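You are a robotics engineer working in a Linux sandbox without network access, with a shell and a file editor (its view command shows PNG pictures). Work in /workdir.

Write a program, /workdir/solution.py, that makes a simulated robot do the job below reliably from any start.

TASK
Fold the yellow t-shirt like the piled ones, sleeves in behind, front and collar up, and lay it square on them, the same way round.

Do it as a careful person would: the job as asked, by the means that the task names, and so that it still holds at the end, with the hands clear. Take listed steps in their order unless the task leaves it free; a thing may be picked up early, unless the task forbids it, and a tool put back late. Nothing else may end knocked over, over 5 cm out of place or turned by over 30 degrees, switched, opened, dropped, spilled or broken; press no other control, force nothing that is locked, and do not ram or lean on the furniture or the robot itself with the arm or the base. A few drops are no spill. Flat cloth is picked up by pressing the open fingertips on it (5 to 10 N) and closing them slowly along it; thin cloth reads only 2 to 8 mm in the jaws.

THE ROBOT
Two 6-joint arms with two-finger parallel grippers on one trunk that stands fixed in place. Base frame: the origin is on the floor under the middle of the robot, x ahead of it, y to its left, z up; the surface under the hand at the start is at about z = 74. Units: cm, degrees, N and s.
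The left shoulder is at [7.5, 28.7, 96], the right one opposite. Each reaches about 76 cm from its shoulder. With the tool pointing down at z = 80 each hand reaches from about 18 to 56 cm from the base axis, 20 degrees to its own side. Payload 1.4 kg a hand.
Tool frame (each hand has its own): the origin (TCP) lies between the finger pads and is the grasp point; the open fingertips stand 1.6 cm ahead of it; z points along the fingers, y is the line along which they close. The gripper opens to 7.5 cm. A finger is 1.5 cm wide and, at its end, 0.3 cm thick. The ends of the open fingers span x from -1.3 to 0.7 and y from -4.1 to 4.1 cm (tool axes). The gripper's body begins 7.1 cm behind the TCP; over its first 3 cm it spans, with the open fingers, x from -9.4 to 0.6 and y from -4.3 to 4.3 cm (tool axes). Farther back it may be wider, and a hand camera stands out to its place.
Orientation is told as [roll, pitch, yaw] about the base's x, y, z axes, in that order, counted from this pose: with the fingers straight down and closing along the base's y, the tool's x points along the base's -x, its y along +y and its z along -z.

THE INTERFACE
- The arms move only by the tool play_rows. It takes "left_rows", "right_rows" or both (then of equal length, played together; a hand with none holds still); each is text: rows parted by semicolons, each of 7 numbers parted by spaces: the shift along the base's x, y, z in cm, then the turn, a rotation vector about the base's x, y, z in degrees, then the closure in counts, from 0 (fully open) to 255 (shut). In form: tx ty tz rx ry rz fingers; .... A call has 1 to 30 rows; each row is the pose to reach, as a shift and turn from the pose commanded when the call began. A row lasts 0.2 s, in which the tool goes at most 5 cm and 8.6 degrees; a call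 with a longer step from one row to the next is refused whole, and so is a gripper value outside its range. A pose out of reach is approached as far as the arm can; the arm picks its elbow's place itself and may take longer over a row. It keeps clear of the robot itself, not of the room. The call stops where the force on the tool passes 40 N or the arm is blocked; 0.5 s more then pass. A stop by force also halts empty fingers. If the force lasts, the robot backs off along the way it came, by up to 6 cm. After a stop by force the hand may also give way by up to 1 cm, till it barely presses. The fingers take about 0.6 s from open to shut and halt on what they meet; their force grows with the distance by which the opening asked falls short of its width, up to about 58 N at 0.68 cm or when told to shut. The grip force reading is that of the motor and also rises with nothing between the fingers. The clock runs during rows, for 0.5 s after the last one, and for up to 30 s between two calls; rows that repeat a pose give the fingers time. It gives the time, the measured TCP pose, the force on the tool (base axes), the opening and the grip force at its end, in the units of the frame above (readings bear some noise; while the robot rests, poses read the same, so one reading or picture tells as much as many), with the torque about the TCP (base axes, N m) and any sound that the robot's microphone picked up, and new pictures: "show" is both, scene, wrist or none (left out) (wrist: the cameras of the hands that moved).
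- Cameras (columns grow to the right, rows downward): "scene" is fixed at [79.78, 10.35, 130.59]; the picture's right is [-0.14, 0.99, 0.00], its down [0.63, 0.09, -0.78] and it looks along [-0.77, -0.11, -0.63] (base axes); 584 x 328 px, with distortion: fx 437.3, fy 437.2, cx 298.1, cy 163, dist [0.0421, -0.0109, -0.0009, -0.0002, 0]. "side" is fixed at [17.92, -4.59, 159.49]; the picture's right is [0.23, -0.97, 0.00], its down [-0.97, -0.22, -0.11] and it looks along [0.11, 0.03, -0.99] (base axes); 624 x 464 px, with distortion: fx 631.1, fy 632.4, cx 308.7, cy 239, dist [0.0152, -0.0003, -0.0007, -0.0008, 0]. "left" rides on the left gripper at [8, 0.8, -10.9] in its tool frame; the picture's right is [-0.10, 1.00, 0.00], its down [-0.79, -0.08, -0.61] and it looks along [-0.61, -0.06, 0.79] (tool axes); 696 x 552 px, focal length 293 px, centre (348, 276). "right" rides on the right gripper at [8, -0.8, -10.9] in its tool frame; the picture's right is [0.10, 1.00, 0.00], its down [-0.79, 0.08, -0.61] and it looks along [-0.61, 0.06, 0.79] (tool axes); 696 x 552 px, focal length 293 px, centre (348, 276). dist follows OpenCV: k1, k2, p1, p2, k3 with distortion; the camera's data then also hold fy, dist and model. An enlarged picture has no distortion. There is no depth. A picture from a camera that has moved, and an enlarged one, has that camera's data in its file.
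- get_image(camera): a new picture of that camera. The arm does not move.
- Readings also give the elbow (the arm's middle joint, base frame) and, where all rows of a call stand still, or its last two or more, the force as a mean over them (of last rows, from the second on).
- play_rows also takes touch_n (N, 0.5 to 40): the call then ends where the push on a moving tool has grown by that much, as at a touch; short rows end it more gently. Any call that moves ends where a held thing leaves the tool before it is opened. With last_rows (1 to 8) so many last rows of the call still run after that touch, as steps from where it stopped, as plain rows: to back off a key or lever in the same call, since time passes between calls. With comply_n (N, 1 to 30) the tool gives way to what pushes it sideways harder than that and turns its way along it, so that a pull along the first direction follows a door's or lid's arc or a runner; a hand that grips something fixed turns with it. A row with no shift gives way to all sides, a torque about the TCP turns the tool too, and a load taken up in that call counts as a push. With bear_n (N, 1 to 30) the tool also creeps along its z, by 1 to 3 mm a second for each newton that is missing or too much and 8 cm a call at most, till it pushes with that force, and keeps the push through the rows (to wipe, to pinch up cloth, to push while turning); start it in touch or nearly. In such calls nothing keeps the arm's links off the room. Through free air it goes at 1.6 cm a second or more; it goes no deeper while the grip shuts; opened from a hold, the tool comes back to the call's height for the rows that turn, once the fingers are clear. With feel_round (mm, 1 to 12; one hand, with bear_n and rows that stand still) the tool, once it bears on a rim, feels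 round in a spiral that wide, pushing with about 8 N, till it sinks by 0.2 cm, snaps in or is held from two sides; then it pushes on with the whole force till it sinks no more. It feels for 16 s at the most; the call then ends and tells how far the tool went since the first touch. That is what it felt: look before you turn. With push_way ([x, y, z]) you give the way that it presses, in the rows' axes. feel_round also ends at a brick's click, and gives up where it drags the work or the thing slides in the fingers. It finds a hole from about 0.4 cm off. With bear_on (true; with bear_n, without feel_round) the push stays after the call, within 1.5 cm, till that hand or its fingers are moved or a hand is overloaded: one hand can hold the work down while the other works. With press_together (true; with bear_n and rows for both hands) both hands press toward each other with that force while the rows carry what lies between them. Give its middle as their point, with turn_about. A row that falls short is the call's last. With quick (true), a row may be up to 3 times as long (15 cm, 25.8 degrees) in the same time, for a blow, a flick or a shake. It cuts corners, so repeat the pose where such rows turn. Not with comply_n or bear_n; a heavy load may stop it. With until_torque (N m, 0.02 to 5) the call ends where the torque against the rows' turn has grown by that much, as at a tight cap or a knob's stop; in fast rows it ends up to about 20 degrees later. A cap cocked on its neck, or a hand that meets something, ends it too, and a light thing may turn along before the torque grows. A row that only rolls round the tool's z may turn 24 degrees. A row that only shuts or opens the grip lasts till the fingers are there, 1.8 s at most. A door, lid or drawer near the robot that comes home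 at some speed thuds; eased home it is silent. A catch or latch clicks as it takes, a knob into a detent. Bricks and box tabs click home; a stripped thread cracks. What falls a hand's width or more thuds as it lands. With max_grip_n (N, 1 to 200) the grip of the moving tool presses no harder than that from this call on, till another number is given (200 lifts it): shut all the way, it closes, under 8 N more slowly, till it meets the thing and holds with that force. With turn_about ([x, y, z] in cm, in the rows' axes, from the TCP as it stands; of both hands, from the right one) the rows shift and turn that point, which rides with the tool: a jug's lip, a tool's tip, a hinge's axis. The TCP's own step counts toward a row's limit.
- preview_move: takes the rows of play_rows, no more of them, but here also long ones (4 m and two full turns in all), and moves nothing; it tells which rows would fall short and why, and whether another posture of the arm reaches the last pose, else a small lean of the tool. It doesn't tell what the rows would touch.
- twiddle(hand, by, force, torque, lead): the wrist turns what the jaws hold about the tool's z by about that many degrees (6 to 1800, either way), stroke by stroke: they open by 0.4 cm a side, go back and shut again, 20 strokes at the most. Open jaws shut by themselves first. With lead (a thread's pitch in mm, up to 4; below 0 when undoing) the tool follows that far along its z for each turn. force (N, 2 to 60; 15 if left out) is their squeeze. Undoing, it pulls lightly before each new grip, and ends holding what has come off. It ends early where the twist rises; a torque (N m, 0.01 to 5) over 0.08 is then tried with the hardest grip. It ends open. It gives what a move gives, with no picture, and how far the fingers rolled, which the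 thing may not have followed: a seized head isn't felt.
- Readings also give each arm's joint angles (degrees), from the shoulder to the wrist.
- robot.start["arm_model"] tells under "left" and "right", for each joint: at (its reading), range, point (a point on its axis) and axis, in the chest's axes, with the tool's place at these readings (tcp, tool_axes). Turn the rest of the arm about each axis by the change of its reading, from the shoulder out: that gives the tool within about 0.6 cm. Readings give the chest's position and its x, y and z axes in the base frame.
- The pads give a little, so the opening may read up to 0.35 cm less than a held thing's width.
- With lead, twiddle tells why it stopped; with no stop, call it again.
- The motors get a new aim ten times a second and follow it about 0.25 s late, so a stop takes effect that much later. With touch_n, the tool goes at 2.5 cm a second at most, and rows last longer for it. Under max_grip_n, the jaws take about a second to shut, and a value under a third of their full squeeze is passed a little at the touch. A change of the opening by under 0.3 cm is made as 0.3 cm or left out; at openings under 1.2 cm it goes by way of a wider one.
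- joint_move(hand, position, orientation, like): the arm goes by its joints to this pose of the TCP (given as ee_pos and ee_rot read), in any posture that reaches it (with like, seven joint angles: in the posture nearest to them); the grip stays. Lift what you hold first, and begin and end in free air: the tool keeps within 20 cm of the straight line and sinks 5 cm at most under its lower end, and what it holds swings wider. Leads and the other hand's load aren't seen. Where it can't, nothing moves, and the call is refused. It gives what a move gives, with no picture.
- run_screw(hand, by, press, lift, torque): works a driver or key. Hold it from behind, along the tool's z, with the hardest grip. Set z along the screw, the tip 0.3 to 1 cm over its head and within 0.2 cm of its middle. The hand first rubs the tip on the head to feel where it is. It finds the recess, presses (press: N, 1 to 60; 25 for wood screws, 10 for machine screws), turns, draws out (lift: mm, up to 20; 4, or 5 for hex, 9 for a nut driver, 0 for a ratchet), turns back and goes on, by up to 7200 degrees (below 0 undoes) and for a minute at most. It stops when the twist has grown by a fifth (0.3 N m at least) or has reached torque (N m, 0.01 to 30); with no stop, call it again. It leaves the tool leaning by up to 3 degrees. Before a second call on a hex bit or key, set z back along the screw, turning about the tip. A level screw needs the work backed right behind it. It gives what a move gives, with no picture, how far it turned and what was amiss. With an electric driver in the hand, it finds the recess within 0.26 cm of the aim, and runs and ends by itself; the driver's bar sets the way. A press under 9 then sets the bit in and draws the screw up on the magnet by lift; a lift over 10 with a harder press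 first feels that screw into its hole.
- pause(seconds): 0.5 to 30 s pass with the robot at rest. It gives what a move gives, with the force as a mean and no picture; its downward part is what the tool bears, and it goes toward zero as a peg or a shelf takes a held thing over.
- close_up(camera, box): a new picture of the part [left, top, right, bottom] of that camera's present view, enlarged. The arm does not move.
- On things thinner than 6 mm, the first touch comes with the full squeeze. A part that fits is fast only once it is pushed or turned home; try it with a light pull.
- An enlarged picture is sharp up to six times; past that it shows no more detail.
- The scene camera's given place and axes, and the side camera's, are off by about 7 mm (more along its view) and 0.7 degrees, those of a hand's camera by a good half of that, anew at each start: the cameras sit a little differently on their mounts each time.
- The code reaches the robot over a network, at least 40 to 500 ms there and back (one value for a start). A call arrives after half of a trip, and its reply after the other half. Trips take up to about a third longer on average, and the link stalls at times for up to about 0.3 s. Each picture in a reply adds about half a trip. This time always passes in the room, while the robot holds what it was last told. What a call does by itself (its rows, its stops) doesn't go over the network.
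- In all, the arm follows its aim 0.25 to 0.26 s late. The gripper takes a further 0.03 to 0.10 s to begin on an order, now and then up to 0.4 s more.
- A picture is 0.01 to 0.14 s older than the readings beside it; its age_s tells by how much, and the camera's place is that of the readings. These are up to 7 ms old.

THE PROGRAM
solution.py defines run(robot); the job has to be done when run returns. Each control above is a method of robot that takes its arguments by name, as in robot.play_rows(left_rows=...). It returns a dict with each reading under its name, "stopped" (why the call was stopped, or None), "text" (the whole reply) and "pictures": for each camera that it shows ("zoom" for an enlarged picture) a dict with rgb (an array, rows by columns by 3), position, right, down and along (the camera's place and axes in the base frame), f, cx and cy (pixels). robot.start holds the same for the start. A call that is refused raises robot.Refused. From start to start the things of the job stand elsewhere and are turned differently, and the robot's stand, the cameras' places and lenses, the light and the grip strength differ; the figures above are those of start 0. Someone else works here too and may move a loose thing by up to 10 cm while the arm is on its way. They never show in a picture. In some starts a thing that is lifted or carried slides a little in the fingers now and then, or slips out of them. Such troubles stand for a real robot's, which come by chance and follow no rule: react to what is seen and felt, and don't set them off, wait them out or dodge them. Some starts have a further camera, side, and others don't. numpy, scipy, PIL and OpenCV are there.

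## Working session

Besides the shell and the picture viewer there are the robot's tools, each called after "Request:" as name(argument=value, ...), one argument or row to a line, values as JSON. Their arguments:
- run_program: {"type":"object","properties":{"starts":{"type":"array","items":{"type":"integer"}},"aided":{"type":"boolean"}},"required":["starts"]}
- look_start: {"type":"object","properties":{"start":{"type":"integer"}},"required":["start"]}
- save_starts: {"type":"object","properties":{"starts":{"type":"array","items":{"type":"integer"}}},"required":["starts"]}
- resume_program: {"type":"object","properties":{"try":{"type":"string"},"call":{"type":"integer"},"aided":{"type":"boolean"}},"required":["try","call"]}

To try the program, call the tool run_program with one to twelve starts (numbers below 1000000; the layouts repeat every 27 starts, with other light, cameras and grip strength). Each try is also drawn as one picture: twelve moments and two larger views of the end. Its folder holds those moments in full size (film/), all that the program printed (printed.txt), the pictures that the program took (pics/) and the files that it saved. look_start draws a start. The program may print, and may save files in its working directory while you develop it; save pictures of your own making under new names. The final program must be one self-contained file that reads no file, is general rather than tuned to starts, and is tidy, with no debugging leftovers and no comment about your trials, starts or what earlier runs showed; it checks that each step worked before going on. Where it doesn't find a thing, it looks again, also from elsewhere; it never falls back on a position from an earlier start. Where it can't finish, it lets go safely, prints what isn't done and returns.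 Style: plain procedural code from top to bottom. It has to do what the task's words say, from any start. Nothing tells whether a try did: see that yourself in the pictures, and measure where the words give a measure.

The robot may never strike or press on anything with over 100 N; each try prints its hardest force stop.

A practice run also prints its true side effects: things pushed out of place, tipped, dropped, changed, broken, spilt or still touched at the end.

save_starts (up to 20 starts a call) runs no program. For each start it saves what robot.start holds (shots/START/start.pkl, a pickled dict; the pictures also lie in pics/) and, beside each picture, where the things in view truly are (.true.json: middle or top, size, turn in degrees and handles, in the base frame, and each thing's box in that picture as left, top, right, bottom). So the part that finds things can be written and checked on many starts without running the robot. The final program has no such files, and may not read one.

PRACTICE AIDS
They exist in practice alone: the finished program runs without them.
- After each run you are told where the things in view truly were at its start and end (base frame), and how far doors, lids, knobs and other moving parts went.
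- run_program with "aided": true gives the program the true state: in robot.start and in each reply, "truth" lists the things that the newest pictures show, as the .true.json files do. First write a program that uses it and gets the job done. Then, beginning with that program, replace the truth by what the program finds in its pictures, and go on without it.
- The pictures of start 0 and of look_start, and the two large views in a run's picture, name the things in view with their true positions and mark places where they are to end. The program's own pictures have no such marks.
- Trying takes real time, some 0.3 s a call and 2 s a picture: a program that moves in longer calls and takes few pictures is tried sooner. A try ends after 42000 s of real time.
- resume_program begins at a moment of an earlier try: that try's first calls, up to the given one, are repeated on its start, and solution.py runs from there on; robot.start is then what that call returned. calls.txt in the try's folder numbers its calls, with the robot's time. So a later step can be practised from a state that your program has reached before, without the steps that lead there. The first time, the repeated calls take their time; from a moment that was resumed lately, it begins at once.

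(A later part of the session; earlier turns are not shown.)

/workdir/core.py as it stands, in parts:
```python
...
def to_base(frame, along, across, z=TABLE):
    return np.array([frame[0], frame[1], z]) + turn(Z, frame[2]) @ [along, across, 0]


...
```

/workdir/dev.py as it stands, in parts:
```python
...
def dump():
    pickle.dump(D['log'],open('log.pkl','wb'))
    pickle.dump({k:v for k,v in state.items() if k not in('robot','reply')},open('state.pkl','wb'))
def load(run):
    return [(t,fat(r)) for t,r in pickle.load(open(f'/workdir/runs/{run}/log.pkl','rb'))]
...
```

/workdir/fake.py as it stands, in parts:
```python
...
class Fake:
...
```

```bash
cd /workdir; cat steps.py; cat dev.py; cat fake.py; cat sheet.py; cat coll.py
```

```text
from core import *


def begin(robot):
    state.update(robot=robot, reply=robot.start, errors={hand: np.zeros(18) for hand in HANDS},
                 aim={hand: read_pose(robot.start, hand) for hand in HANDS}, gap={hand: OPEN for hand in HANDS})


def both(x, y, spread, z, yaw=0.0, pitch=0.0, gap=OPEN):
    """Mirrored poses of the two hands beside a line along x."""
    return {hand: [(np.array([x, y + SIDE[hand] * spread, z]), tool_axes(SIDE[hand] * yaw, pitch), gap)] for hand in HANDS}


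def survey():
    views = [make_view(state["reply"], hand) for hand in HANDS]
    inner, edge = shirt_points(views)
    frame, _ = fit_outline(mirrored(SHIRT_HALF), inner, edge, range(-40, 41, 40))
    x, y, _ = to_base(frame, 20, 0)
    for poses in (both(min(x, 44), y, 16, 94, -80), both(x - 4, y, 14, 88.5, -40), both(28, y, 12, 99.5)):
        move(poses)
        views += look()
    frame, _ = fit_outline(mirrored(SHIRT_HALF), *shirt_points(views), range(0, 360, 45))
    state["errors"], frame, state["outline"], worst = calibrate(views, frame)
    return frame, worst


def drape(length):
    """Advance and height of a hand that lays hanging cloth out flat."""
    laid = np.linspace(0, length, 9)[1:-1]
    sag, free = 0.25 * laid, length - laid
    return list(zip(laid + sag * np.arcsinh(free / sag), np.hypot(free, sag) - sag)) + [(length, 0)]


def room(hand, tip, axes):
    position = tip - axes @ TIP
    lens = position + axes @ [9.5, 0, -10.9]
    blocked = lens[0] < 19 and lens[2] < 88.5
    return -50 if blocked else linkage(hand, position, axes)[2]


def pinch(grips, gap, press=7, rows=5):
    """Presses the open fingertips on the cloth and shuts them along it."""
    move({hand: [(point + [0, 0, 0.3], axes, gap)] for hand, (point, axes) in grips.items()}, 2.5)
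    bear = dict(bear_n=press, push_way=[0, 0, -1])
    send({hand: [aimed_pose(hand)] * 3 for hand in grips}, **bear)
    send({hand: [(aimed_pose(hand)[0] - [0, 0, 0.03 * (row + 1)], aimed_pose(hand)[1], gap * max(1 - (row + 1) / rows, 0))
                 for row in range(rows + 2)] for hand in grips}, **bear)
    for hand in grips:
        position, axes = state["aim"][hand]
        state["aim"][hand] = np.r_[position[:2], read_pose(state["reply"], hand)[0][2] - 0.8], axes


def clipped(outline, left, right):
    return np.c_[outline[:, 0], np.clip(outline[:, 1], right, left)]
import os, pickle, time, copy, glob, traceback
import numpy as np, cv2
import core
from core import state, HANDS
np.set_printoptions(precision=2,suppress=True,linewidth=170)
D={'tag':'','log':[],'n':0}
def tag(t): D['tag']=t
def say(*a):
    open('trace.txt','a').write(' '.join(str(x) for x in a)+'\n')
def claim(name):
    os.makedirs('/tmp/claim',exist_ok=True)
    for i in range(100):
        try: os.mkdir(f'/tmp/claim/{name}_{i}'); return i
        except FileExistsError: pass
def slim(r):
    r=dict(r)
    if r.get('pictures'):
        r['pictures']={k:{**v,'rgb':cv2.imencode('.jpg',v['rgb'],[1,96,cv2.IMWRITE_JPEG_SAMPLING_FACTOR,cv2.IMWRITE_JPEG_SAMPLING_FACTOR_444])[1]} for k,v in r['pictures'].items()}
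    return r
def fat(r):
    r=dict(r)
    if r.get('pictures'): r['pictures']={k:{**v,'rgb':cv2.imdecode(v['rgb'],1)} for k,v in r['pictures'].items()}
    return r
class Logged:
    def __init__(s,robot):
        s.r=robot; s.start=robot.start; s.Refused=robot.Refused; D['t0']=time.time(); D['last']=robot.start
        D['log'].append(('start',slim(robot.start)))
    def __getattr__(s,name):
        def call(**k):
            r=getattr(s.r,name)(**k); D['n']+=1
            if 'left_ee_pos' in r:
                D['last']=r
                t=f"#{D['n']} [{D['tag']}] {name} n={max([len(v.split(';')) for a,v in k.items() if a.endswith('t_rows')]+[0])} t={r['time']} real={time.time()-D['t0']:.0f}"+(f" STOP={r['stopped'][:150]}" if r['stopped'] else '')
                for h in HANDS:
                    if h+'_rows' in k or name!='play_rows':
                        tip=core.tip_pose(h,*core.read_pose(r,h))[0]
                        t+=f"\n    {h[0]} tip={tip} rot={r[h+'_ee_rot']} F={r.get(h+'_mean force',r[h+'_force'])} gap={r[h+'_finger_gap']} g={r[h+'_grasp_force']}"
                t+=''.join('\n    ! '+l[:260] for l in r.get('text','').split('\n') if any(w in l for w in ('reach','sound','left the','heard','slid','slip')))
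                say(t)
            D['log'].append((D['tag'],slim({**D['last'],**r,'pictures':r.get('pictures',{})})))
            return r
        return call
def truth(name,r=None):
    for r in ([r] if r else [x for _,x in D['log'][::-1]]):
        for x in r.get('truth') or []:
            if name in x['name']: return x
def snap(t,cams=('scene',)):
    old=D['tag']; tag(t)
    for c in cams:
        if c in state['robot'].start['pictures']: state['robot'].get_image(camera=c)
    tag(old)
def dump():
    pickle.dump(D['log'],open('log.pkl','wb'))
    pickle.dump({k:v for k,v in state.items() if k not in('robot','reply')},open('state.pkl','wb'))
def load(run):
    return [(t,fat(r)) for t,r in pickle.load(open(f'/workdir/runs/{run}/log.pkl','rb'))]
def guarded(fn,robot):
    try: fn(Logged(robot))
    except Exception: say(traceback.format_exc()); print(traceback.format_exc()[-600:])
    dump()
"""Kinematic stand-in: checks that the program's code runs and its rows are legal."""
import pickle,sys,os,numpy as np,json
from scipy.spatial.transform import Rotation as Ro
import core,vis
from core import *
class Fake:
    class Refused(Exception): pass
    def __init__(s,n):
        s.start=pickle.load(open(f'/workdir/shots/{n}/start.pkl','rb')); s.r=dict(s.start); s.n=n
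        th={}
        for c in ('left','right','scene','side'):
            try:
                for t in json.load(open(f'/workdir/shots/{n}/pics/000_{c}.true.json'))['things']: th[t['name']]=t
            except FileNotFoundError: pass
        s.start['truth']=s.r['truth']=list(th.values()); s.p={h:read_pose(s.start,h) for h in HANDS}; s.worst=99
        from tmpl import frame
        o,u,v=frame([t for t in th.values() if 'yellow' in t['name']][0]); s.frame=np.r_[o,np.degrees(np.arctan2(u[1],u[0]))]
        B=[t for t in th.values() if 'blue' in t['name']][0]; s.pile=np.r_[B['centre'][:2],B['yaw']+90]
        s.mount={h:(s.p[h][1].T@(s.start['pictures'][h]['position']-s.p[h][0]),s.p[h][1].T@vis.axes(s.start['pictures'][h])) for h in HANDS}
    def play_rows(s,**k):
        for h in HANDS:
            if h+'_rows' not in k: continue
            R=np.array([[float(x) for x in r.split()] for r in k[h+'_rows'].split(';')]); assert len(R)<=30
            p0,A0=s.p[h]; p,A=p0,A0
            for r in R:
                q,B=p0+r[:3],Ro.from_rotvec(r[3:6],degrees=True).as_matrix()@A0
                assert np.linalg.norm(q-p)<=5 and angle_between(A,B)<=8.6 and 0<=r[6]<=255,(h,np.linalg.norm(q-p),angle_between(A,B))
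                p,A=q,B; m=linkage(h,p,A)[2]
                if m<0 and m<s.worst+1: import dev; print('  !room',dev.D['tag'],h,p.round(0),round(m))
                s.worst=min(s.worst,m)
            s.p[h]=p,A; s.r[h+'_ee_pos']=list(p); s.r[h+'_ee_rot']=list(Ro.from_matrix(A@DOWN).as_euler('xyz',degrees=True))
            s.r[h+'_finger_gap']=max(.3,7.5*(1-R[-1,6]/255))
        s.r['time']+=.2*len(R)+.5
        return {**s.r,'stopped':None,'pictures':{},'text':''}
    def pause(s,seconds): return {**s.r,'stopped':None,'pictures':{}}
    def get_image(s,camera):
        c=dict(s.start['pictures'][camera])
        if camera in HANDS:
            p,A=s.p[camera]; c['position']=p+A@s.mount[camera][0]; c['right'],c['down'],c['along']=(A@s.mount[camera][1]).T
            im=np.full((552,696,3),190,np.uint8)
            for f,poly,z,col in ((s.frame,mirrored(SHIRT_HALF),CLOTH,(180,140,30)),(s.pile,mirrored(FOLDED_HALF),77.3,(70,120,150))):
                uv,d=vis.proj(c,np.array([to_base(f,a,b,z) for a,b in poly]))
                if d.min()>1: cv2.fillPoly(im,[uv.round().astype(np.int32)],col)
            c['rgb']=im
        return {'pictures':{camera:c}}
if __name__=='__main__':
    os.makedirs('/tmp/fk',exist_ok=True); os.chdir('/tmp/fk')
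    import solution,steps,dev
    solution.claim=lambda n:1
    for n in map(int,sys.argv[1:]):
        R=Fake(n)
        steps.calibrate=lambda v,f:({h:np.zeros(18) for h in HANDS},R.frame,mirrored(SHIRT_HALF),.1)
        open('trace.txt','w'); solution.run(R); print(n,'room',round(R.worst),'time',round(R.r['time']))
import sys,pickle,cv2,numpy as np
def sheet(ims,cols,w,out='v.png'):
    o=[]
    for im,lab in ims:
        im=cv2.resize(im,(w,int(w*im.shape[0]/im.shape[1])),interpolation=cv2.INTER_AREA if w<im.shape[1] else cv2.INTER_CUBIC)
        cv2.putText(im,lab,(4,14),0,.45,(0,255,0),1); o.append(im)
    rows=[]
    for i in range(0,len(o),cols):
        r=o[i:i+cols]; H=max(x.shape[0] for x in r)
        r=np.hstack([np.pad(x,((0,H-x.shape[0]),(0,0),(0,0))) for x in r]); rows.append(np.pad(r,((0,0),(0,cols*w-r.shape[1]),(0,0))))
    cv2.imwrite(out,np.vstack(rows))
if __name__=='__main__':
    from dev import load
    cols,w=int(sys.argv[1]),int(sys.argv[2]); n,runs=sys.argv[3].split(':'); tags=sys.argv[4].split(','); cams=sys.argv[5].split(',')
    crop=[float(x) for x in sys.argv[6].split(',')] if len(sys.argv)>6 else None
    ims=[]
    for run in runs.split(','):
        for t,r in load(f'{int(n):03d}_start{run}/'):
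            if t in tags or tags==['all']:
                for c in cams:
                    if c in r.get('pictures',{}):
                        im=r['pictures'][c]['rgb'][:,:,::-1].copy()
                        if crop:
                            H,W=im.shape[:2]; im=im[int(crop[1]*H):int(crop[3]*H),int(crop[0]*W):int(crop[2]*W)].copy()
                        im=(255*(im/255.)**.8).astype(np.uint8)
                        ims.append((im,f'{run} {t} {c}'))
    sheet(ims,cols,w,sys.argv[7] if len(sys.argv)>7 else 'v.png')
import pickle,re,collections
from core import *
def seg(a,b,n): return np.linspace(a,b,n)
def body(h,tip,A):
    p=tip-A@TIP; J=linkage(h,p,A)[0]
    loc=lambda *v: p+A@np.array(v,float)
    return {'up':seg(J[1],J[2],8),'fore':seg(J[2],J[3],10),'kn':J[3][None],'wr':J[4][None],'hand':seg(J[4],loc(-4.3,0,-9),4),
            'rail':seg(loc(-7,0,-8.5),loc(-2,0,-8.5),3),'cam':seg(loc(1,0,-10),loc(8,0,-10.9),4)}
K=['up','fore','kn','wr','hand','rail','cam']
def dists(P,A):
    a,b=(body(h,P[h],A[h]) for h in HANDS)
    return np.array([[np.linalg.norm(a[i][:,None]-b[j],axis=2).min() for j in K] for i in K])
if __name__=='__main__':
    D=[];free=[];why=collections.Counter()
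    for s in (0,27,54):
        for side,P,A,t in pickle.load(open(f'runs/008_start{s}/prev.pkl','rb')):
            m=re.findall(r'\(row (\d+): ([^;]*); short by ([\d.]+)',t)
            if not m: free.append(dists(P[-1],A)); continue
            r,w,sh=min(m,key=lambda x:int(x[0])); why[w]+=1
            if 'other arm' in w and int(r)>1: D.append((dists(P[int(r)-1],A)+dists(P[int(r)-2],A))/2)
    D=np.array(D); free=np.array(free); print(why,len(D),len(free))
    cl=lambda D,r:(D-r[:,None]-r[None]).reshape(len(D),-1).min(1)
    f=least_squares(lambda r:np.r_[cl(D,r),np.minimum(cl(free,r),0),.05*(r-4)],np.array([4,4,5,5,4.5,4,2.]),loss='soft_l1',f_scale=.3)
    print(f.x.round(2),np.percentile(cl(D,f.x),[2,10,50,90,98]).round(2))
    print(collections.Counter((K[i//7],K[i%7]) for i in (D-f.x[:,None]-f.x[None]).reshape(len(D),-1).argmin(1)))
```

```bash
cd /workdir; cat runs/007_start18/solution.py; ls runs; ls runs/007_start18 runs/007_start18/*/ | head -80
```

```text
import sys; sys.path.insert(0,'/workdir')
from steps import *
from dev import *
# gap, H, mid back, drag, roll, half gap, half drag
V=[(4,14.5,5,3,0,5,3),(4,14.5,5,3,30,6.5,3),(4,14.5,6,.7,0,5,6),(4,14.5,6,.7,30,4,3),
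   (3.2,15,5,3,0,5,3),(3.2,15,6,.7,30,5,3),(5,14,5,3,30,6.5,6),(5,14,5,1.5,0,5,3),
   (4,17,5,3,0,4,6),(4,17,6,1.5,30,5,0),(4,12.5,5,1.5,30,5,3),(4,14.5,8,1.5,15,6.5,3)]
F=9.4
def cut(left,right):
    o=state['outline']; d=np.vstack([np.linspace(a,b,12,endpoint=False) for a,b in zip(o,np.roll(o,-1,0))])
    d=d[(d[:,1]<=left)&(d[:,1]>=right)]
    return cv2.approxPolyDP(d.astype(np.float32),.15,True)[:,0].astype(float)
def locate(frame,poly):
    x,y,_=to_base(frame,20,0)
    move(both(min(x,44),y,16,94,-80)); views=look()
    f,m=fit_outline(poly,*shirt_points(views,CLOTH+.3),[frame[2]]); say('located',f,np.percentile(abs(m),[50,90])); return f
def report(t):
    T=truth('yellow'); say(t,{k:T[k] for k in T if k not in('name','box')})
def fold(frame,s,gap,H,back,drag,roll,n,spin=0):
    out=s*(turn(Z,frame[2])@Y); own='left' if s>0 else 'right'; other='right' if s>0 else 'left'
    we=-gap/2+drag
    way=[(-1.5,4,0),(-.9*H,H,0),(we-back,4.2,1),(we,.7,1)]
    best=None
    for near,far in ((own,other),(other,own)):
        plan={};sc=[]
        for h,u in ((near,2.8),(far,33.5)):
            P=to_base(frame,u,s*F,CLOTH); c=[]
            for pitch in range(-40,31,5):
                A=tool_axes(frame[2],pitch)
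                route=[(P+w*out+z*Z,turn(np.cross(out,Z),-roll*k*(h==own))@A,0) for w,z,k in way]
                pivot=to_base(frame,33.5,s*F)
                for i,share in ((2,.6),(3,1)):
                    T=turn(Z,spin*share); route[i]=(pivot+T@(route[i][0]-pivot),T@route[i][1],0)
                c.append((min(12,room(h,P,A),*[room(h,a,b)+10 for a,b,_ in route])-abs(pitch)*.05,pitch,P,A,route))
            c=max(c,key=lambda x:x[0]); plan[h]=c[2:]; sc.append(c[0]); say(h,u,c[:2])
        if best is None or min(sc)>best[0]+3: best=(min(sc),plan)
    plan=best[1]
    tag(f'hover{n}'); move({h:[(P+[1,0,7],A,gap)] for h,(P,A,_) in plan.items()})
    tag(f'pinch{n}'); pinch({h:(P,A) for h,(P,A,_) in plan.items()},gap); print([state['reply'][h+'_finger_gap'] for h in HANDS],end=' ')
    tag(f'apex{n}'); move({h:p[2][:2] for h,p in plan.items()},3); look(); snap(f'apex{n}')
    tag(f'laid{n}'); move({h:p[2][2:] for h,p in plan.items()},2); look()
    tag(f'open{n}'); move({h:[(p[2][-1][0]+[0,0,.3],p[2][-1][1],2.5),(p[2][-1][0]+[0,0,3]+out,p[2][-1][1],3.5)] for h,p in plan.items()},.8)
    move({h:[(p[0]+[2,0,12],p[1],5)] for h,p in plan.items()})
    o=pivot+turn(Z,spin)@(to_base(frame,0,0)+out*drag-pivot); frame=np.r_[o[:2],frame[2]+spin]
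    return frame
def main(robot):
    k=claim('b'); gap,H,back,drag,roll,hgap,hdrag=V[k%12]; say('variant',k,V[k%12]); print(k,V[k%12])
    begin(robot); tag('survey')
    frame,worst=survey(); say('frame',frame,'worst',worst)
    B=truth('blue')
    spin=max(0,(12+to_base(frame,19,0)[1]-frame[2])/1.27) if B['yaw']+90>5 else 0; say('spin',spin)
    frame=fold(frame,-1,gap,H,back,drag,roll,1,spin); tag('after1'); frame=locate(frame,cut(99,-F+.3)); snap('after1'); report('after1')
    frame=fold(frame,1,gap,H,back,drag,roll,2); tag('after2'); frame=locate(frame,cut(F-.3,-F+.3)); snap('after2'); report('after2')
    P=to_base(frame,18.8,0,CLOTH+.2); pile=np.r_[B['centre'][:2],B['yaw']+90]; top=78.
    end=-10.3+hgap/2
    way=[(end+19+hdrag,19.5),(end+12+hdrag*.7,15),(end+6+hdrag*.3,8),(end+2.5,3),(end,1.2)]
    c=[]
    for yaw in (90,-90):
        for tilt in range(-35,36,5):
            A=tool_axes(frame[2]+yaw,tilt); A2=tool_axes(pile[2]+yaw,tilt)
            route=[(P+[0,0,4],A,0),(P+[0,0,23],A,0)]+[(to_base(pile,u,0,top+z),A2,0) for u,z in way]
            c.append((min(10,room('right',P,A),*[room('right',a,b)+5 for a,b,_ in route])-abs(tilt)*.3,yaw,tilt,A,route))
    c=max(c,key=lambda x:x[0]); say('half',c[:3]); A,route=c[3:]
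    tag('hover3'); move({'left':[(np.array([33,30,97.]),tool_axes(-50),OPEN)],'right':[(P+[0,0,16],A,hgap)]}); move({'right':[(P+[0,0,4],A,hgap)]})
    tag('pinch3'); pinch({'right':(P,A)},hgap); print(state['reply']['right_finger_gap'])
    tag('apex3'); move({'right':route[:2]},3); look(); snap('apex3')
    tag('over3'); move({'right':route[2:3]},3); look(); snap('over3')
    tag('laid3'); move({'right':route[3:]},2); look(['right']); snap('laid3')
    p,A2,_=route[-1]
    tag('open3'); move({'right':[(p+[0,0,.3],A2,2.5),(p+[0,0,4],A2,4)]},.8); move({'right':[(p+[4,0,19],A2,OPEN)]})
    tag('after3'); move({'right':[(to_base(pile,0,0,99),tool_axes(-20),OPEN)]}); look(['right']); snap('after3'); report('after3')
def run(robot): guarded(main,robot)
003_start0
004_start17
004_start18
004_start22
005_start1
005_start10
005_start13
005_start15
005_start4
005_start8
006_start103
006_start17
006_start18
006_start22
006_start44
006_start45
006_start49
006_start71
006_start72
006_start76
006_start98
006_start99
007_start0
007_start126
007_start14
007_start153
007_start18
007_start27
007_start3
007_start30
007_start41
007_start54
007_start57
007_start81
008_start0
008_start27
008_start54
runs/007_start18:
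calls.txt
film
film.png
log.pkl
pics
printed.txt
solution.py
state.pkl
trace.txt

runs/007_start18/film/:
00_0s.png
01_15s.png
02_27s.png
03_32s.png
04_38s.png
05_49s.png
06_56s.png
07_67s.png
08_80s.png
09_84s.png
10_95s.png
11_95s.png

runs/007_start18/pics/:
000_left.json
000_left.png
000_right.json
000_right.png
000_scene.json
000_scene.png
000_side.json
000_side.png
002_left.json
002_left.png
003_right.json
003_right.png
006_left.json
006_left.png
007_right.json
007_right.png
009_left.json
009_left.png
010_right.json
010_right.png
020_left.json
020_left.png
021_right.json
021_right.png
022_scene.json
022_scene.png
024_left.json
024_left.png
025_right.json
025_right.png
034_left.json
034_left.png
035_right.json
035_right.png
036_scene.json
036_scene.png
046_left.json
046_left.png
047_right.json
047_right.png
048_scene.json
048_scene.png
050_left.json
050_left.png
051_right.json
051_right.png
058_left.json
058_left.png
059_right.json
059_right.png
060_scene.json
060_scene.png
070_left.json
070_left.png
```

View /workdir/start0/pics/000_scene.png

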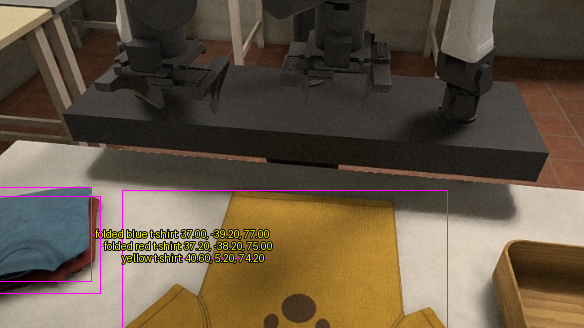

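View /workdir/start0/pics/000_side.png

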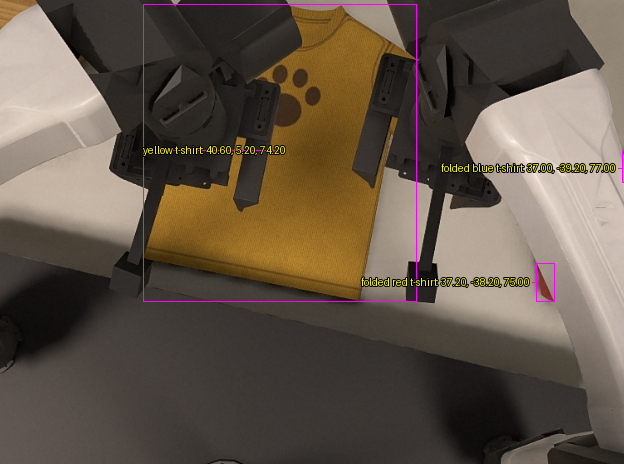

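```bash
cd /workdir; python3 sheet.py 4 480 7:3 apex1,laid1,after1,apex2,laid2,after2,apex3,after3 left,right; cat runs/007_start3/trace.txt | cut -c1-200 | head -120
```

```text
variant 0 (4, 14.5, 5, 3, 0, 5, 3)
#1 [survey] play_rows n=13 t=3.7 real=4
    l tip=[35.59 15.58 94.22] rot=[0.2, 0.5, -78.7] F=[0.5, 0.1, 1.4] gap=7.5 g=0.0
    r tip=[ 35.84 -16.36  93.95] rot=[-0.1, -0.5, 79.1] F=[-2.3, -0.9, -1.4] gap=7.5 g=0.1
#4 [survey] play_rows n=8 t=7.4 real=11
    l tip=[31.67 13.82 88.58] rot=[0.3, 0.6, -41.0] F=[3.2, -1.6, 0.1] gap=7.5 g=0.1
    r tip=[ 31.55 -14.61  88.56] rot=[0.3, 0.5, 40.9] F=[1.6, 0.6, 0.5] gap=7.5 g=0.0
#7 [survey] play_rows n=8 t=11.2 real=18
    l tip=[28.21 11.63 99.33] rot=[-0.2, -0.7, -0.7] F=[0.7, 0.3, -2.4] gap=7.5 g=0.0
    r tip=[ 28.12 -12.4   99.39] rot=[0.6, -0.3, 0.5] F=[1.8, 0.1, -1.3] gap=7.5 g=0.0
frame [18.47 -1.37  3.19] worst 0.09381739991202015
spin 6.691375462337449
right 2.8 (11.25, 15)
left 33.5 (np.float64(8.828320921259476), -40)
left 2.8 (11.25, 15)
right 33.5 (10.5, -30)
#10 [hover1] play_rows n=11 t=18.5 real=40 STOP=stopped in row 8 (right hand): the arm was blocked (forearm on the other arm); the commanded pose is now the measured one
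    l tip=[42.87 -0.67 88.33] rot=[0.2, -21.6, 1.2] F=[5.2, -2.9, 0.5] gap=5.2 g=0.0
    r tip=[ 24.25 -11.99  88.3 ] rot=[-2.6, 12.9, -0.1] F=[-2.1, -0.9, -1.3] gap=5.13 g=0.0
    ! left hand out of reach, approached as far as the arm can: row 7 (row 7: the arm would meet the other arm; short by 1.0 cm and 1.0 degrees)
#11 [hover1] pause n=0 t=19.9 real=42
    l tip=[42.84 -0.67 88.34] rot=[0.1, -21.6, 1.2] F=[4.64, -3.55, 0.56] gap=5.2 g=0.1
    r tip=[ 24.17 -12.02  88.38] rot=[-2.8, 13.1, -0.1] F=[-1.66, -1.25, -1.46] gap=5.13 g=0.2
#12 [pinch1] play_rows n=10 t=21.1 real=44
    l tip=[42.99 -0.88 86.9 ] rot=[0.9, -21.1, 0.9] F=[-4.2, 6.7, -0.9] gap=4.0 g=0.2
    r tip=[ 23.83 -12.15  87.05] rot=[-3.2, 13.9, -0.2] F=[0.3, -2.5, 1.0] gap=4.03 g=0.1
    ! left hand out of reach, approached as far as the arm can: row 2 (row 2: the arm would meet the other arm; short by 0.5 cm and 0.0 degrees)
#13 [pinch1] pause n=0 t=22.5 real=47
    l tip=[43.29 -1.16 87.01] rot=[0.3, -21.8, 1.1] F=[-3.17, 6.02, -0.44] gap=4.0 g=0.1
    r tip=[ 23.84 -12.09  86.96] rot=[-3.1, 13.9, -0.1] F=[-0.82, -2.22, 1.29] gap=4.03 g=0.1
#14 [pinch1] play_rows n=3 t=24.0 real=49
    l tip=[43.42 -1.35 86.27] rot=[0.1, -22.0, 1.1] F=[0.14, 1.99, 1.5] gap=4.0 g=0.0
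    r tip=[ 23.82 -12.08  86.02] rot=[-3.1, 13.9, 0.0] F=[-0.76, -1.11, 1.82] gap=4.03 g=0.2
#15 [pinch1] play_rows n=7 t=26.5 real=52
    l tip=[43.52 -1.37 84.61] rot=[-0.1, -22.3, 1.3] F=[4.1, -2.2, 1.1] gap=0.0 g=45.1
    r tip=[ 23.62 -12.16  84.56] rot=[-3.8, 14.7, -0.3] F=[-1.0, -1.5, 1.4] gap=0.0 g=45.3
#16 [apex1] play_rows n=12 t=27.6 real=54 STOP=stopped in row 2 (left hand): the arm was blocked (hand on the other arm); the commanded pose is now the measured one
    l tip=[43.6  -1.34 84.6 ] rot=[-0.2, -22.4, 1.4] F=[0.4, -0.4, 0.8] gap=0.0 g=45.2
    r tip=[ 23.58 -12.21  84.54] rot=[-3.9, 14.7, -0.3] F=[-1.4, -1.6, 0.5] gap=0.0 g=44.8
#17 [apex1] pause n=0 t=29.0 real=56
    l tip=[43.6  -1.33 84.6 ] rot=[-0.2, -22.4, 1.4] F=[0.5, -0.01, 0.5] gap=0.0 g=44.9
    r tip=[ 23.57 -12.22  84.54] rot=[-3.9, 14.7, -0.3] F=[-1.11, -0.79, -0.43] gap=0.0 g=45.4
#21 [laid1] play_rows n=11 t=32.0 real=63
    l tip=[43.82 -1.53 84.37] rot=[-0.5, -22.8, 1.6] F=[-0.4, 0.5, 1.7] gap=0.0 g=44.6
    r tip=[ 23.45 -12.15  84.27] rot=[-4.0, 14.9, 0.0] F=[-0.9, -0.7, 1.1] gap=0.0 g=45.6
    ! left hand out of reach, approached as far as the arm can: row 2 (row 2: the arm would meet the other arm; short by 1.4 cm and 2.0 degrees)
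    ! right hand out of reach, approached as far as the arm can: row 2 (row 2: the arm would meet the other arm; short by 0.9 cm and 1.0 degrees)
#22 [laid1] pause n=0 t=33.4 real=65
    l tip=[43.83 -1.52 84.35] rot=[-0.5, -22.8, 1.6] F=[-0.87, 1.77, 1.38] gap=0.0 g=44.8
    r tip=[ 23.45 -12.15  84.25] rot=[-4.0, 14.9, 0.0] F=[-0.07, -0.8, 1.54] gap=0.0 g=45.1
#25 [open1] play_rows n=25 t=36.1 real=71
    l tip=[44.66 -2.18 83.47] rot=[0.0, -23.9, 1.7] F=[-3.5, 4.1, 0.4] gap=0.2 g=0.0
    r tip=[ 23.29 -12.5   83.33] rot=[-4.0, 15.5, 0.1] F=[-0.4, 0.9, 0.7] gap=0.2 g=0.0
    ! left hand out of reach, approached as far as the arm can: row 3 (row 3: the arm would meet the other arm; short by 0.4 cm and 0.0 degrees)
#26 [open1] pause n=0 t=37.5 real=74
    l tip=[44.72 -2.18 83.47] rot=[0.1, -24.1, 1.8] F=[-4.26, 4.29, 0.23] gap=0.2 g=0.0
    r tip=[ 23.3  -12.51  83.31] rot=[-4.0, 15.5, 0.1] F=[-0.4, 0.31, 1.27] gap=0.2 g=0.2
#27 [open1] play_rows n=5 t=39.1 real=77
    l tip=[44.86 -2.23 83.48] rot=[0.0, -24.1, 1.9] F=[-1.0, 1.5, 0.6] gap=3.71 g=0.0
    r tip=[ 23.3  -12.46  83.27] rot=[-3.9, 15.4, 0.4] F=[-1.6, -1.0, 1.0] gap=3.71 g=0.1
    ! left hand out of reach, approached as far as the arm can: row 1 (row 1: the arm would meet the other arm; short by 1.5 cm and 2.0 degrees)
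    ! right hand out of reach, approached as far as the arm can: row 1 (row 1: the arm would meet the other arm; short by 0.4 cm and 1.0 degrees)
#28 [open1] pause n=0 t=40.5 real=79
    l tip=[44.87 -2.23 83.47] rot=[0.0, -24.1, 1.9] F=[-1.32, 1.79, 0.9] gap=3.71 g=0.0
    r tip=[ 23.3  -12.46  83.26] rot=[-3.9, 15.4, 0.4] F=[-1.53, -1.13, 0.93] gap=3.71 g=0.0
#29 [after1] play_rows n=14 t=44.2 real=84
    l tip=[38.19 11.08 93.77] rot=[-1.5, -0.9, -77.2] F=[0.8, -1.1, -1.7] gap=7.4 g=0.1
    r tip=[ 38.26 -20.57  93.8 ] rot=[4.2, 1.1, 76.0] F=[-4.0, -0.8, -1.2] gap=7.28 g=0.0
located [18.65 -5.92  2.  ] [2.43 6.67]
after1 {'centre': [38.9, 0.1, 74.2], 'corners': [[17.7, 14.1, 74.2], [19.2, -15.9, 74.2], [50.1, -22.3, 74.3], [47.8, 23.6, 74.3]], 'top_z': 74.9, 'own_corners': [[17.7, 14.1, 74.2], [19.2, -15.9, 74.
left 2.8 (11.25, 15)
right 33.5 (10.5, -30)
right 2.8 (11.25, 15)
left 33.5 (10.0, -40)
#33 [hover2] play_rows n=13 t=49.6 real=96
    l tip=[22.39  3.77 81.33] rot=[0.5, 16.4, 2.6] F=[0.5, -0.3, 0.2] gap=4.1 g=0.0
    r tip=[52.94  5.19 81.35] rot=[1.2, -26.2, 0.9] F=[-5.5, -4.8, 0.0] gap=4.08 g=0.0
#34 [pinch2] play_rows n=5 t=52.2 real=118
    l tip=[21.1   3.65 74.44] rot=[0.7, 16.5, 3.5] F=[-0.3, 0.4, 3.8] gap=4.08 g=0.0
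    r tip=[51.83  4.81 74.88] rot=[0.1, -25.5, 0.6] F=[0.2, -0.1, 4.0] gap=4.06 g=0.1
#35 [pinch2] play_rows n=3 t=54.3 real=153
    l tip=[20.98  3.51 74.31] rot=[0.1, 17.0, 3.6] F=[1.78, 1.95, 9.95] gap=4.05 g=0.1
    r tip=[52.14  4.94 74.76] rot=[0.1, -26.3, 0.4] F=[-5.5, -4.05, 6.9] gap=3.77 g=1.0
#36 [pinch2] play_rows n=7 t=58.0 real=234
    l tip=[20.83  3.33 74.29] rot=[-0.2, 17.5, 3.6] F=[0.4, 1.8, 10.1] gap=0.32 g=55.4
    r tip=[52.38  5.22 74.72] rot=[0.7, -26.9, 0.0] F=[-0.3, 0.5, 9.1] gap=0.27 g=59.4
#37 [apex2] play_rows n=9 t=60.7 real=301
    l tip=[22.1  -9.54 88.57] rot=[-0.4, 15.1, 3.0] F=[-3.6, 5.8, -2.3] gap=0.32 g=55.1
    r tip=[52.57 -7.98 88.44] rot=[1.5, -26.1, -1.5] F=[3.9, 3.1, 0.6] gap=0.27 g=58.8
    ! left hand out of reach, approached as far as the arm can: row 9 (row 9: the arm would meet the other arm; short by 0.3 cm and 0.0 degrees)
#41 [laid2] play_rows n=12 t=65.8 real=459
    l tip=[20.91  4.75 75.04] rot=[0.4, 16.7, 4.5] F=[1.8, -2.6, 0.1] gap=0.32 g=55.1
    r tip=[52.    5.96 75.06] rot=[0.7, -25.8, 0.2] F=[-7.8, -5.5, 2.9] gap=0.27 g=58.9
#44 [open2] play_rows n=6 t=69.0 real=543
    l tip=[20.91  5.64 77.84] rot=[0.1, 16.8, 4.3] F=[0.8, -1.1, -2.0] gap=3.54 g=0.1
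    r tip=[52.27  7.18 78.04] rot=[0.9, -26.5, -0.1] F=[-7.5, -6.6, 0.6] gap=3.54 g=0.0
#45 [open2] play_rows n=4 t=70.9 real=548
    l tip=[23.01  3.66 86.06] rot=[-0.1, 16.6, 4.1] F=[0.4, 0.9, -2.0] gap=5.03 g=0.1
    r tip=[54.33  5.   86.09] rot=[2.5, -28.8, -1.5] F=[3.9, 3.9, -0.3] gap=5.03 g=0.0
#46 [after2] play_rows n=13 t=72.8 real=552 STOP=stopped in row 6 (right hand): the arm was blocked (forearm on the other arm); the commanded pose is now the measured one
    l tip=[26.21  6.07 88.31] rot=[-2.5, 13.3, -15.9] F=[3.0, -2.6, 0.5] gap=6.14 g=0.1
    r tip=[50.58 -0.97 88.26] rot=[-1.3, -21.7, 17.8] F=[-4.8, -2.7, -0.5] gap=6.14 g=0.0
#47 [after2] pause n=0 t=74.2 real=555
    l tip=[26.23  5.95 88.28] rot=[-2.5, 13.2, -15.1] F=[2.02, -2.46, 0.56] gap=6.14 g=0.1
    r tip=[50.53 -1.01 88.29] rot=[-1.3, -21.6, 17.1] F=[-5.6, -4.39, -1.18] gap=6.14 g=0.1
located [18.58 -1.42 -0.7 ] [0.52 3.87]
after2 {'centre': [39.3, -2.1, 74.6], 'corners': [[18.7, 6.2, 74.3], [20.2, -13.6, 74.2], [50.9, -18.8, 74.2], [56.9, 5.8, 75.8]], 'top_z': 76.6, 'own_corners': [[18.6, -1.5, 74.2], [20.2, -13.6, 74.2
half (np.float64(-13.585030761554549), -90, -5)
#51 [hover3] play_rows n=17 t=79.8 real=572
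    l tip=[32.36 28.01 96.17] rot=[-3.1, 0.4, -44.7] F=[-0.8, 0.2, -1.6] gap=7.5 g=0.1
    r tip=[39.13 -1.9  89.82] rot=[-2.0, -7.7, -79.5] F=[1.6, 0.9, -1.2] gap=5.34 g=0.1
    ! right hand out of reach, approached as far as the arm can: row 15 (row 15: joint 6 at its end (1 is at the shoulder); short by 0.6 cm and 6.0 degrees)
#52 [hover3] pause n=0 t=81.2 real=575
    l tip=[32.36 28.09 96.21] rot=[-3.2, 0.5, -45.6] F=[-0.22, -0.27, -1.76] gap=7.5 g=0.1
    r tip=[39.13 -1.89 89.83] rot=[-2.0, -7.7, -79.9] F=[2.06, 0.92, -0.69] gap=5.34 g=0.1
#53 [hover3] play_rows n=5 t=82.8 real=580
    r tip=[38.85 -2.18 89.2 ] rot=[-2.8, -7.6, -80.4] F=[4.2, 3.5, 0.3] gap=5.03 g=0.1
    ! right hand out of reach, approached as far as the arm can: row 1 (row 1: joint 6 at its end (1 is at the shoulder); short by 0.6 cm and 1.0 degrees)
#54 [hover3] pause n=0 t=84.1 real=582
    l tip=[32.38 28.09 96.23] rot=[-3.2, 0.4, -45.6] F=[-0.19, -0.06, -1.48] gap=7.5 g=0.2
```

View /workdir/v.png

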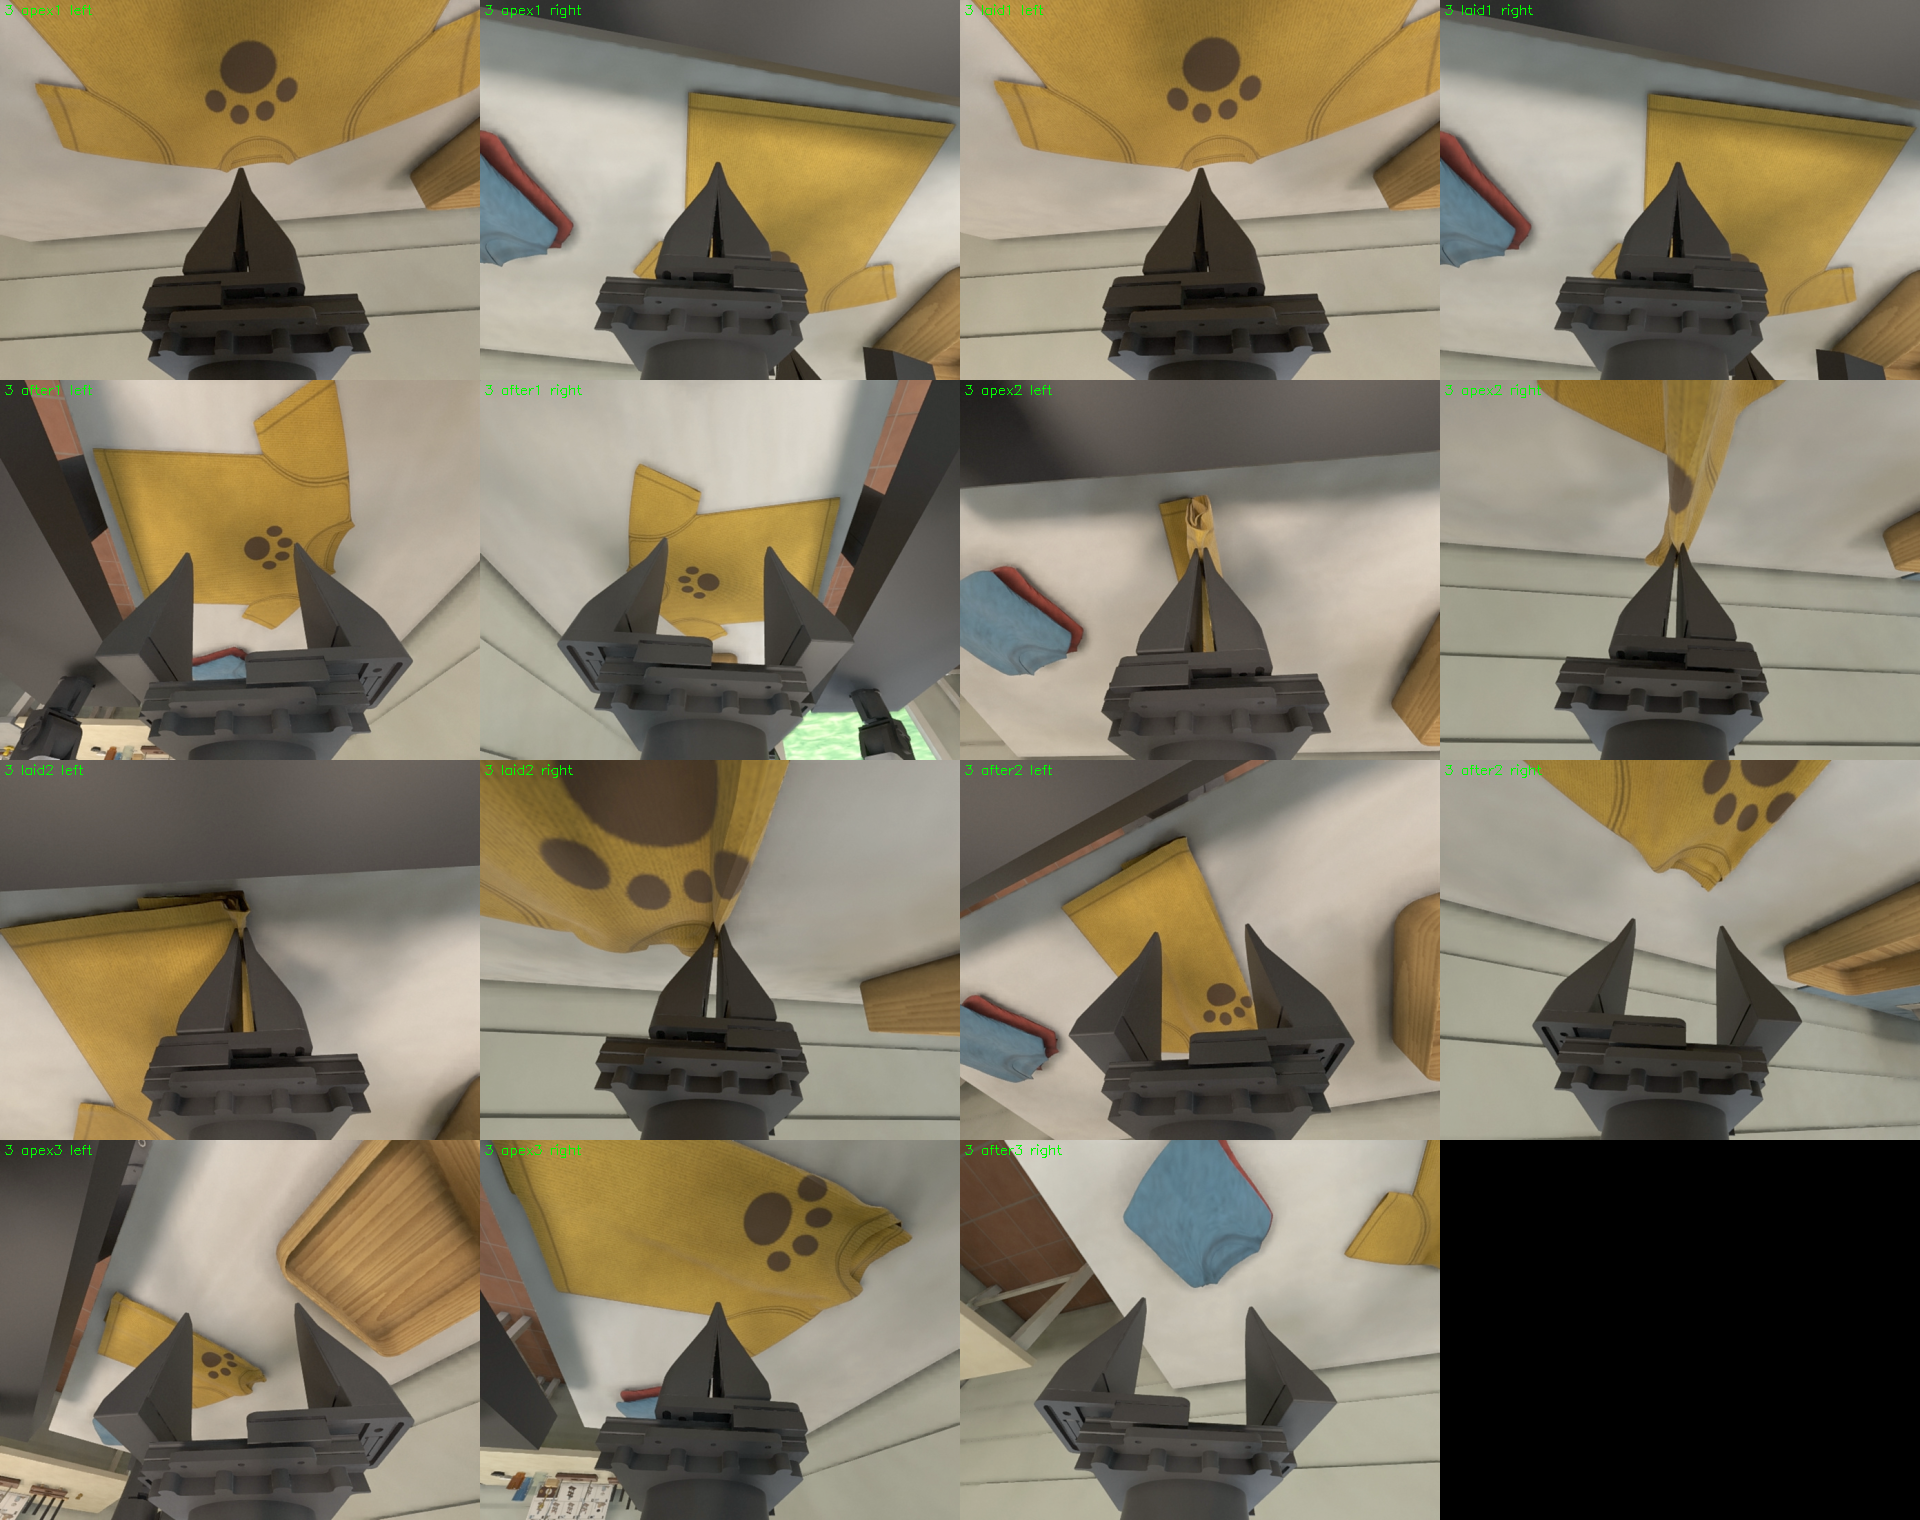

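```bash
cd /workdir; cat > reach.py <<'E'
import fake,numpy as np
from core import *
np.set_printoptions(precision=1,suppress=True,linewidth=170)
L=[]
for n in range(27):
    R=fake.Fake(n); L.append((R.frame,R.pile))
    b=np.array([6,30.])
    near=to_base(R.pile,-8.5,7)[:2]; far=to_base(R.pile,6,7)[:2]; mid=to_base(R.pile,0,7)[:2]
    d=near-b
    print(n,R.frame,R.pile,'near %.0f mid %.0f far %.0f'%(np.linalg.norm(d),np.linalg.norm(mid-b),np.linalg.norm(far-b)),'radial-(phi-90) %.0f'%(np.degrees(np.arctan2(d[1],d[0]))-R.pile[2]+90))
import pickle; pickle.dump(L,open('layouts.pkl','wb'))
E
python3 reach.py; python3 - <<'E'
import pickle
s=pickle.load(open('/workdir/shots/0/start.pkl','rb'))
print(s['arm_model']['left'])
E
```

```text
0 [20.1  4.6  2. ] [ 37.  -39.2  24. ] near 69 mid 69 far 69 radial-(phi-90) -7
1 [19.4  3.9 -3.1] [ 33.4 -41.2  25. ] near 70 mid 69 far 69 radial-(phi-90) -11
2 [21.   0.6  2.7] [ 30.3 -39.5  26. ] near 68 mid 67 far 66 radial-(phi-90) -15
3 [18.4 -0.9  2.9] [ 38. -43.  28.] near 74 mid 73 far 72 radial-(phi-90) -11
4 [25.7  8.1  8.4] [ 42.8 -34.1  11. ] near 65 mid 67 far 70 radial-(phi-90) 14
5 [20.7 16.1 -6.4] [ 38.4 -31.8   4. ] near 60 mid 63 far 66 radial-(phi-90) 19
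6 [17.7  3.5 -2.7] [ 39.5 -39.1   1. ] near 67 mid 71 far 73 radial-(phi-90) 21
7 [25.5 -0.6  2.7] [ 40.  -42.8   9. ] near 72 mid 74 far 76 radial-(phi-90) 11
8 [21.4  0.4 -6. ] [ 38.2 -43.9  34. ] near 76 mid 74 far 73 radial-(phi-90) -18
9 [19.6  7.1  2. ] [ 40.6 -34.9   5. ] near 64 mid 67 far 70 radial-(phi-90) 19
10 [32.8  0.1  0.5] [ 36.1 -40.7   0. ] near 67 mid 70 far 73 radial-(phi-90) 19
11 [20.9 -3.9  6.1] [ 32.7 -44.8  -6. ] near 70 mid 73 far 76 radial-(phi-90) 22
12 [24.7  2.2 -1. ] [ 43.2 -41.2  30. ] near 74 mid 73 far 73 radial-(phi-90) -9
13 [20.6  5.   0.3] [ 25.2 -32.8   6. ] near 58 mid 59 far 60 radial-(phi-90) 4
14 [21.1 -1.5 14.4] [ 36.4 -40.  -27. ] near 65 mid 72 far 77 radial-(phi-90) 50
15 [20.9 -6.   0.1] [ 42.1 -49.3  22. ] near 80 mid 80 far 81 radial-(phi-90) -3
16 [19.6  9.2  2.6] [ 27.8 -30.3  21. ] near 58 mid 57 far 57 radial-(phi-90) -10
17 [23.2  7.  -5.4] [ 34.4 -38.4  -2. ] near 64 mid 68 far 71 radial-(phi-90) 20
18 [22.7  4.6  3.4] [ 32.9 -37.8  18. ] near 66 mid 66 far 67 radial-(phi-90) -3
19 [21.1  5.8 11.9] [ 32.9 -33.1  38. ] near 65 mid 62 far 60 radial-(phi-90) -24
20 [21.9 11.8  6.8] [ 33.5 -26.7 -31. ] near 52 mid 59 far 65 radial-(phi-90) 58
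21 [22.  -5.7 12.7] [ 40.1 -42.6 -28. ] near 69 mid 76 far 81 radial-(phi-90) 54
22 [27.8  2.2  7.9] [ 36.9 -35.7  15. ] near 65 mid 66 far 67 radial-(phi-90) 4
23 [23.5  6.7  4.4] [ 40.2 -34.3  10. ] near 64 mid 66 far 68 radial-(phi-90) 13
24 [22.4  1.4  8.4] [ 35.1 -40.5  15. ] near 69 mid 69 far 70 radial-(phi-90) 1
25 [22.3  2.3 -1.8] [ 44.1 -41.9  -5. ] near 71 mid 76 far 79 radial-(phi-90) 30
26 [20.2 -3.8  2.2] [ 38.7 -46.8  10. ] near 75 mid 77 far 78 radial-(phi-90) 8
{'at': [41.89, 12.75, 0.0, 84.52, 82.34, 90.11, 41.38], 'range': [[-148.0, 173.0], [-88.0, 118.0], [0.0, 0.0], [2.0, 175.0], [-88.0, 88.0], [2.0, 178.0], [-118.0, 118.0]], 'point': [[6.0, 30.0, -4.09], [7.49, 28.66, 0.0], [7.49, 28.66, 0.0], [11.82, 24.77, 25.75], [30.48, 8.04, 28.6], [33.46, 5.37, 21.23], [30.54, 8.0, 17.67]], 'axis': [[0.0, 0.0, -1.0], [0.6677, 0.7445, 0.0], [0.0, 0.0, 0.0], [0.6677, 0.7445, 0.0], [0.6677, 0.7445, 0.0], [0.7445, -0.6676, 0.0067], [-0.0062, 0.0031, 1.0]], 'slides': [False, False, False, False, False, False, False], 'tcp': [26.22, 8.0, 4.54], 'tool_axes': [[-0.9999, 0.0088, -0.0063], [0.0088, 1.0, -0.0031], [0.0062, -0.0031, -1.0]]}
```

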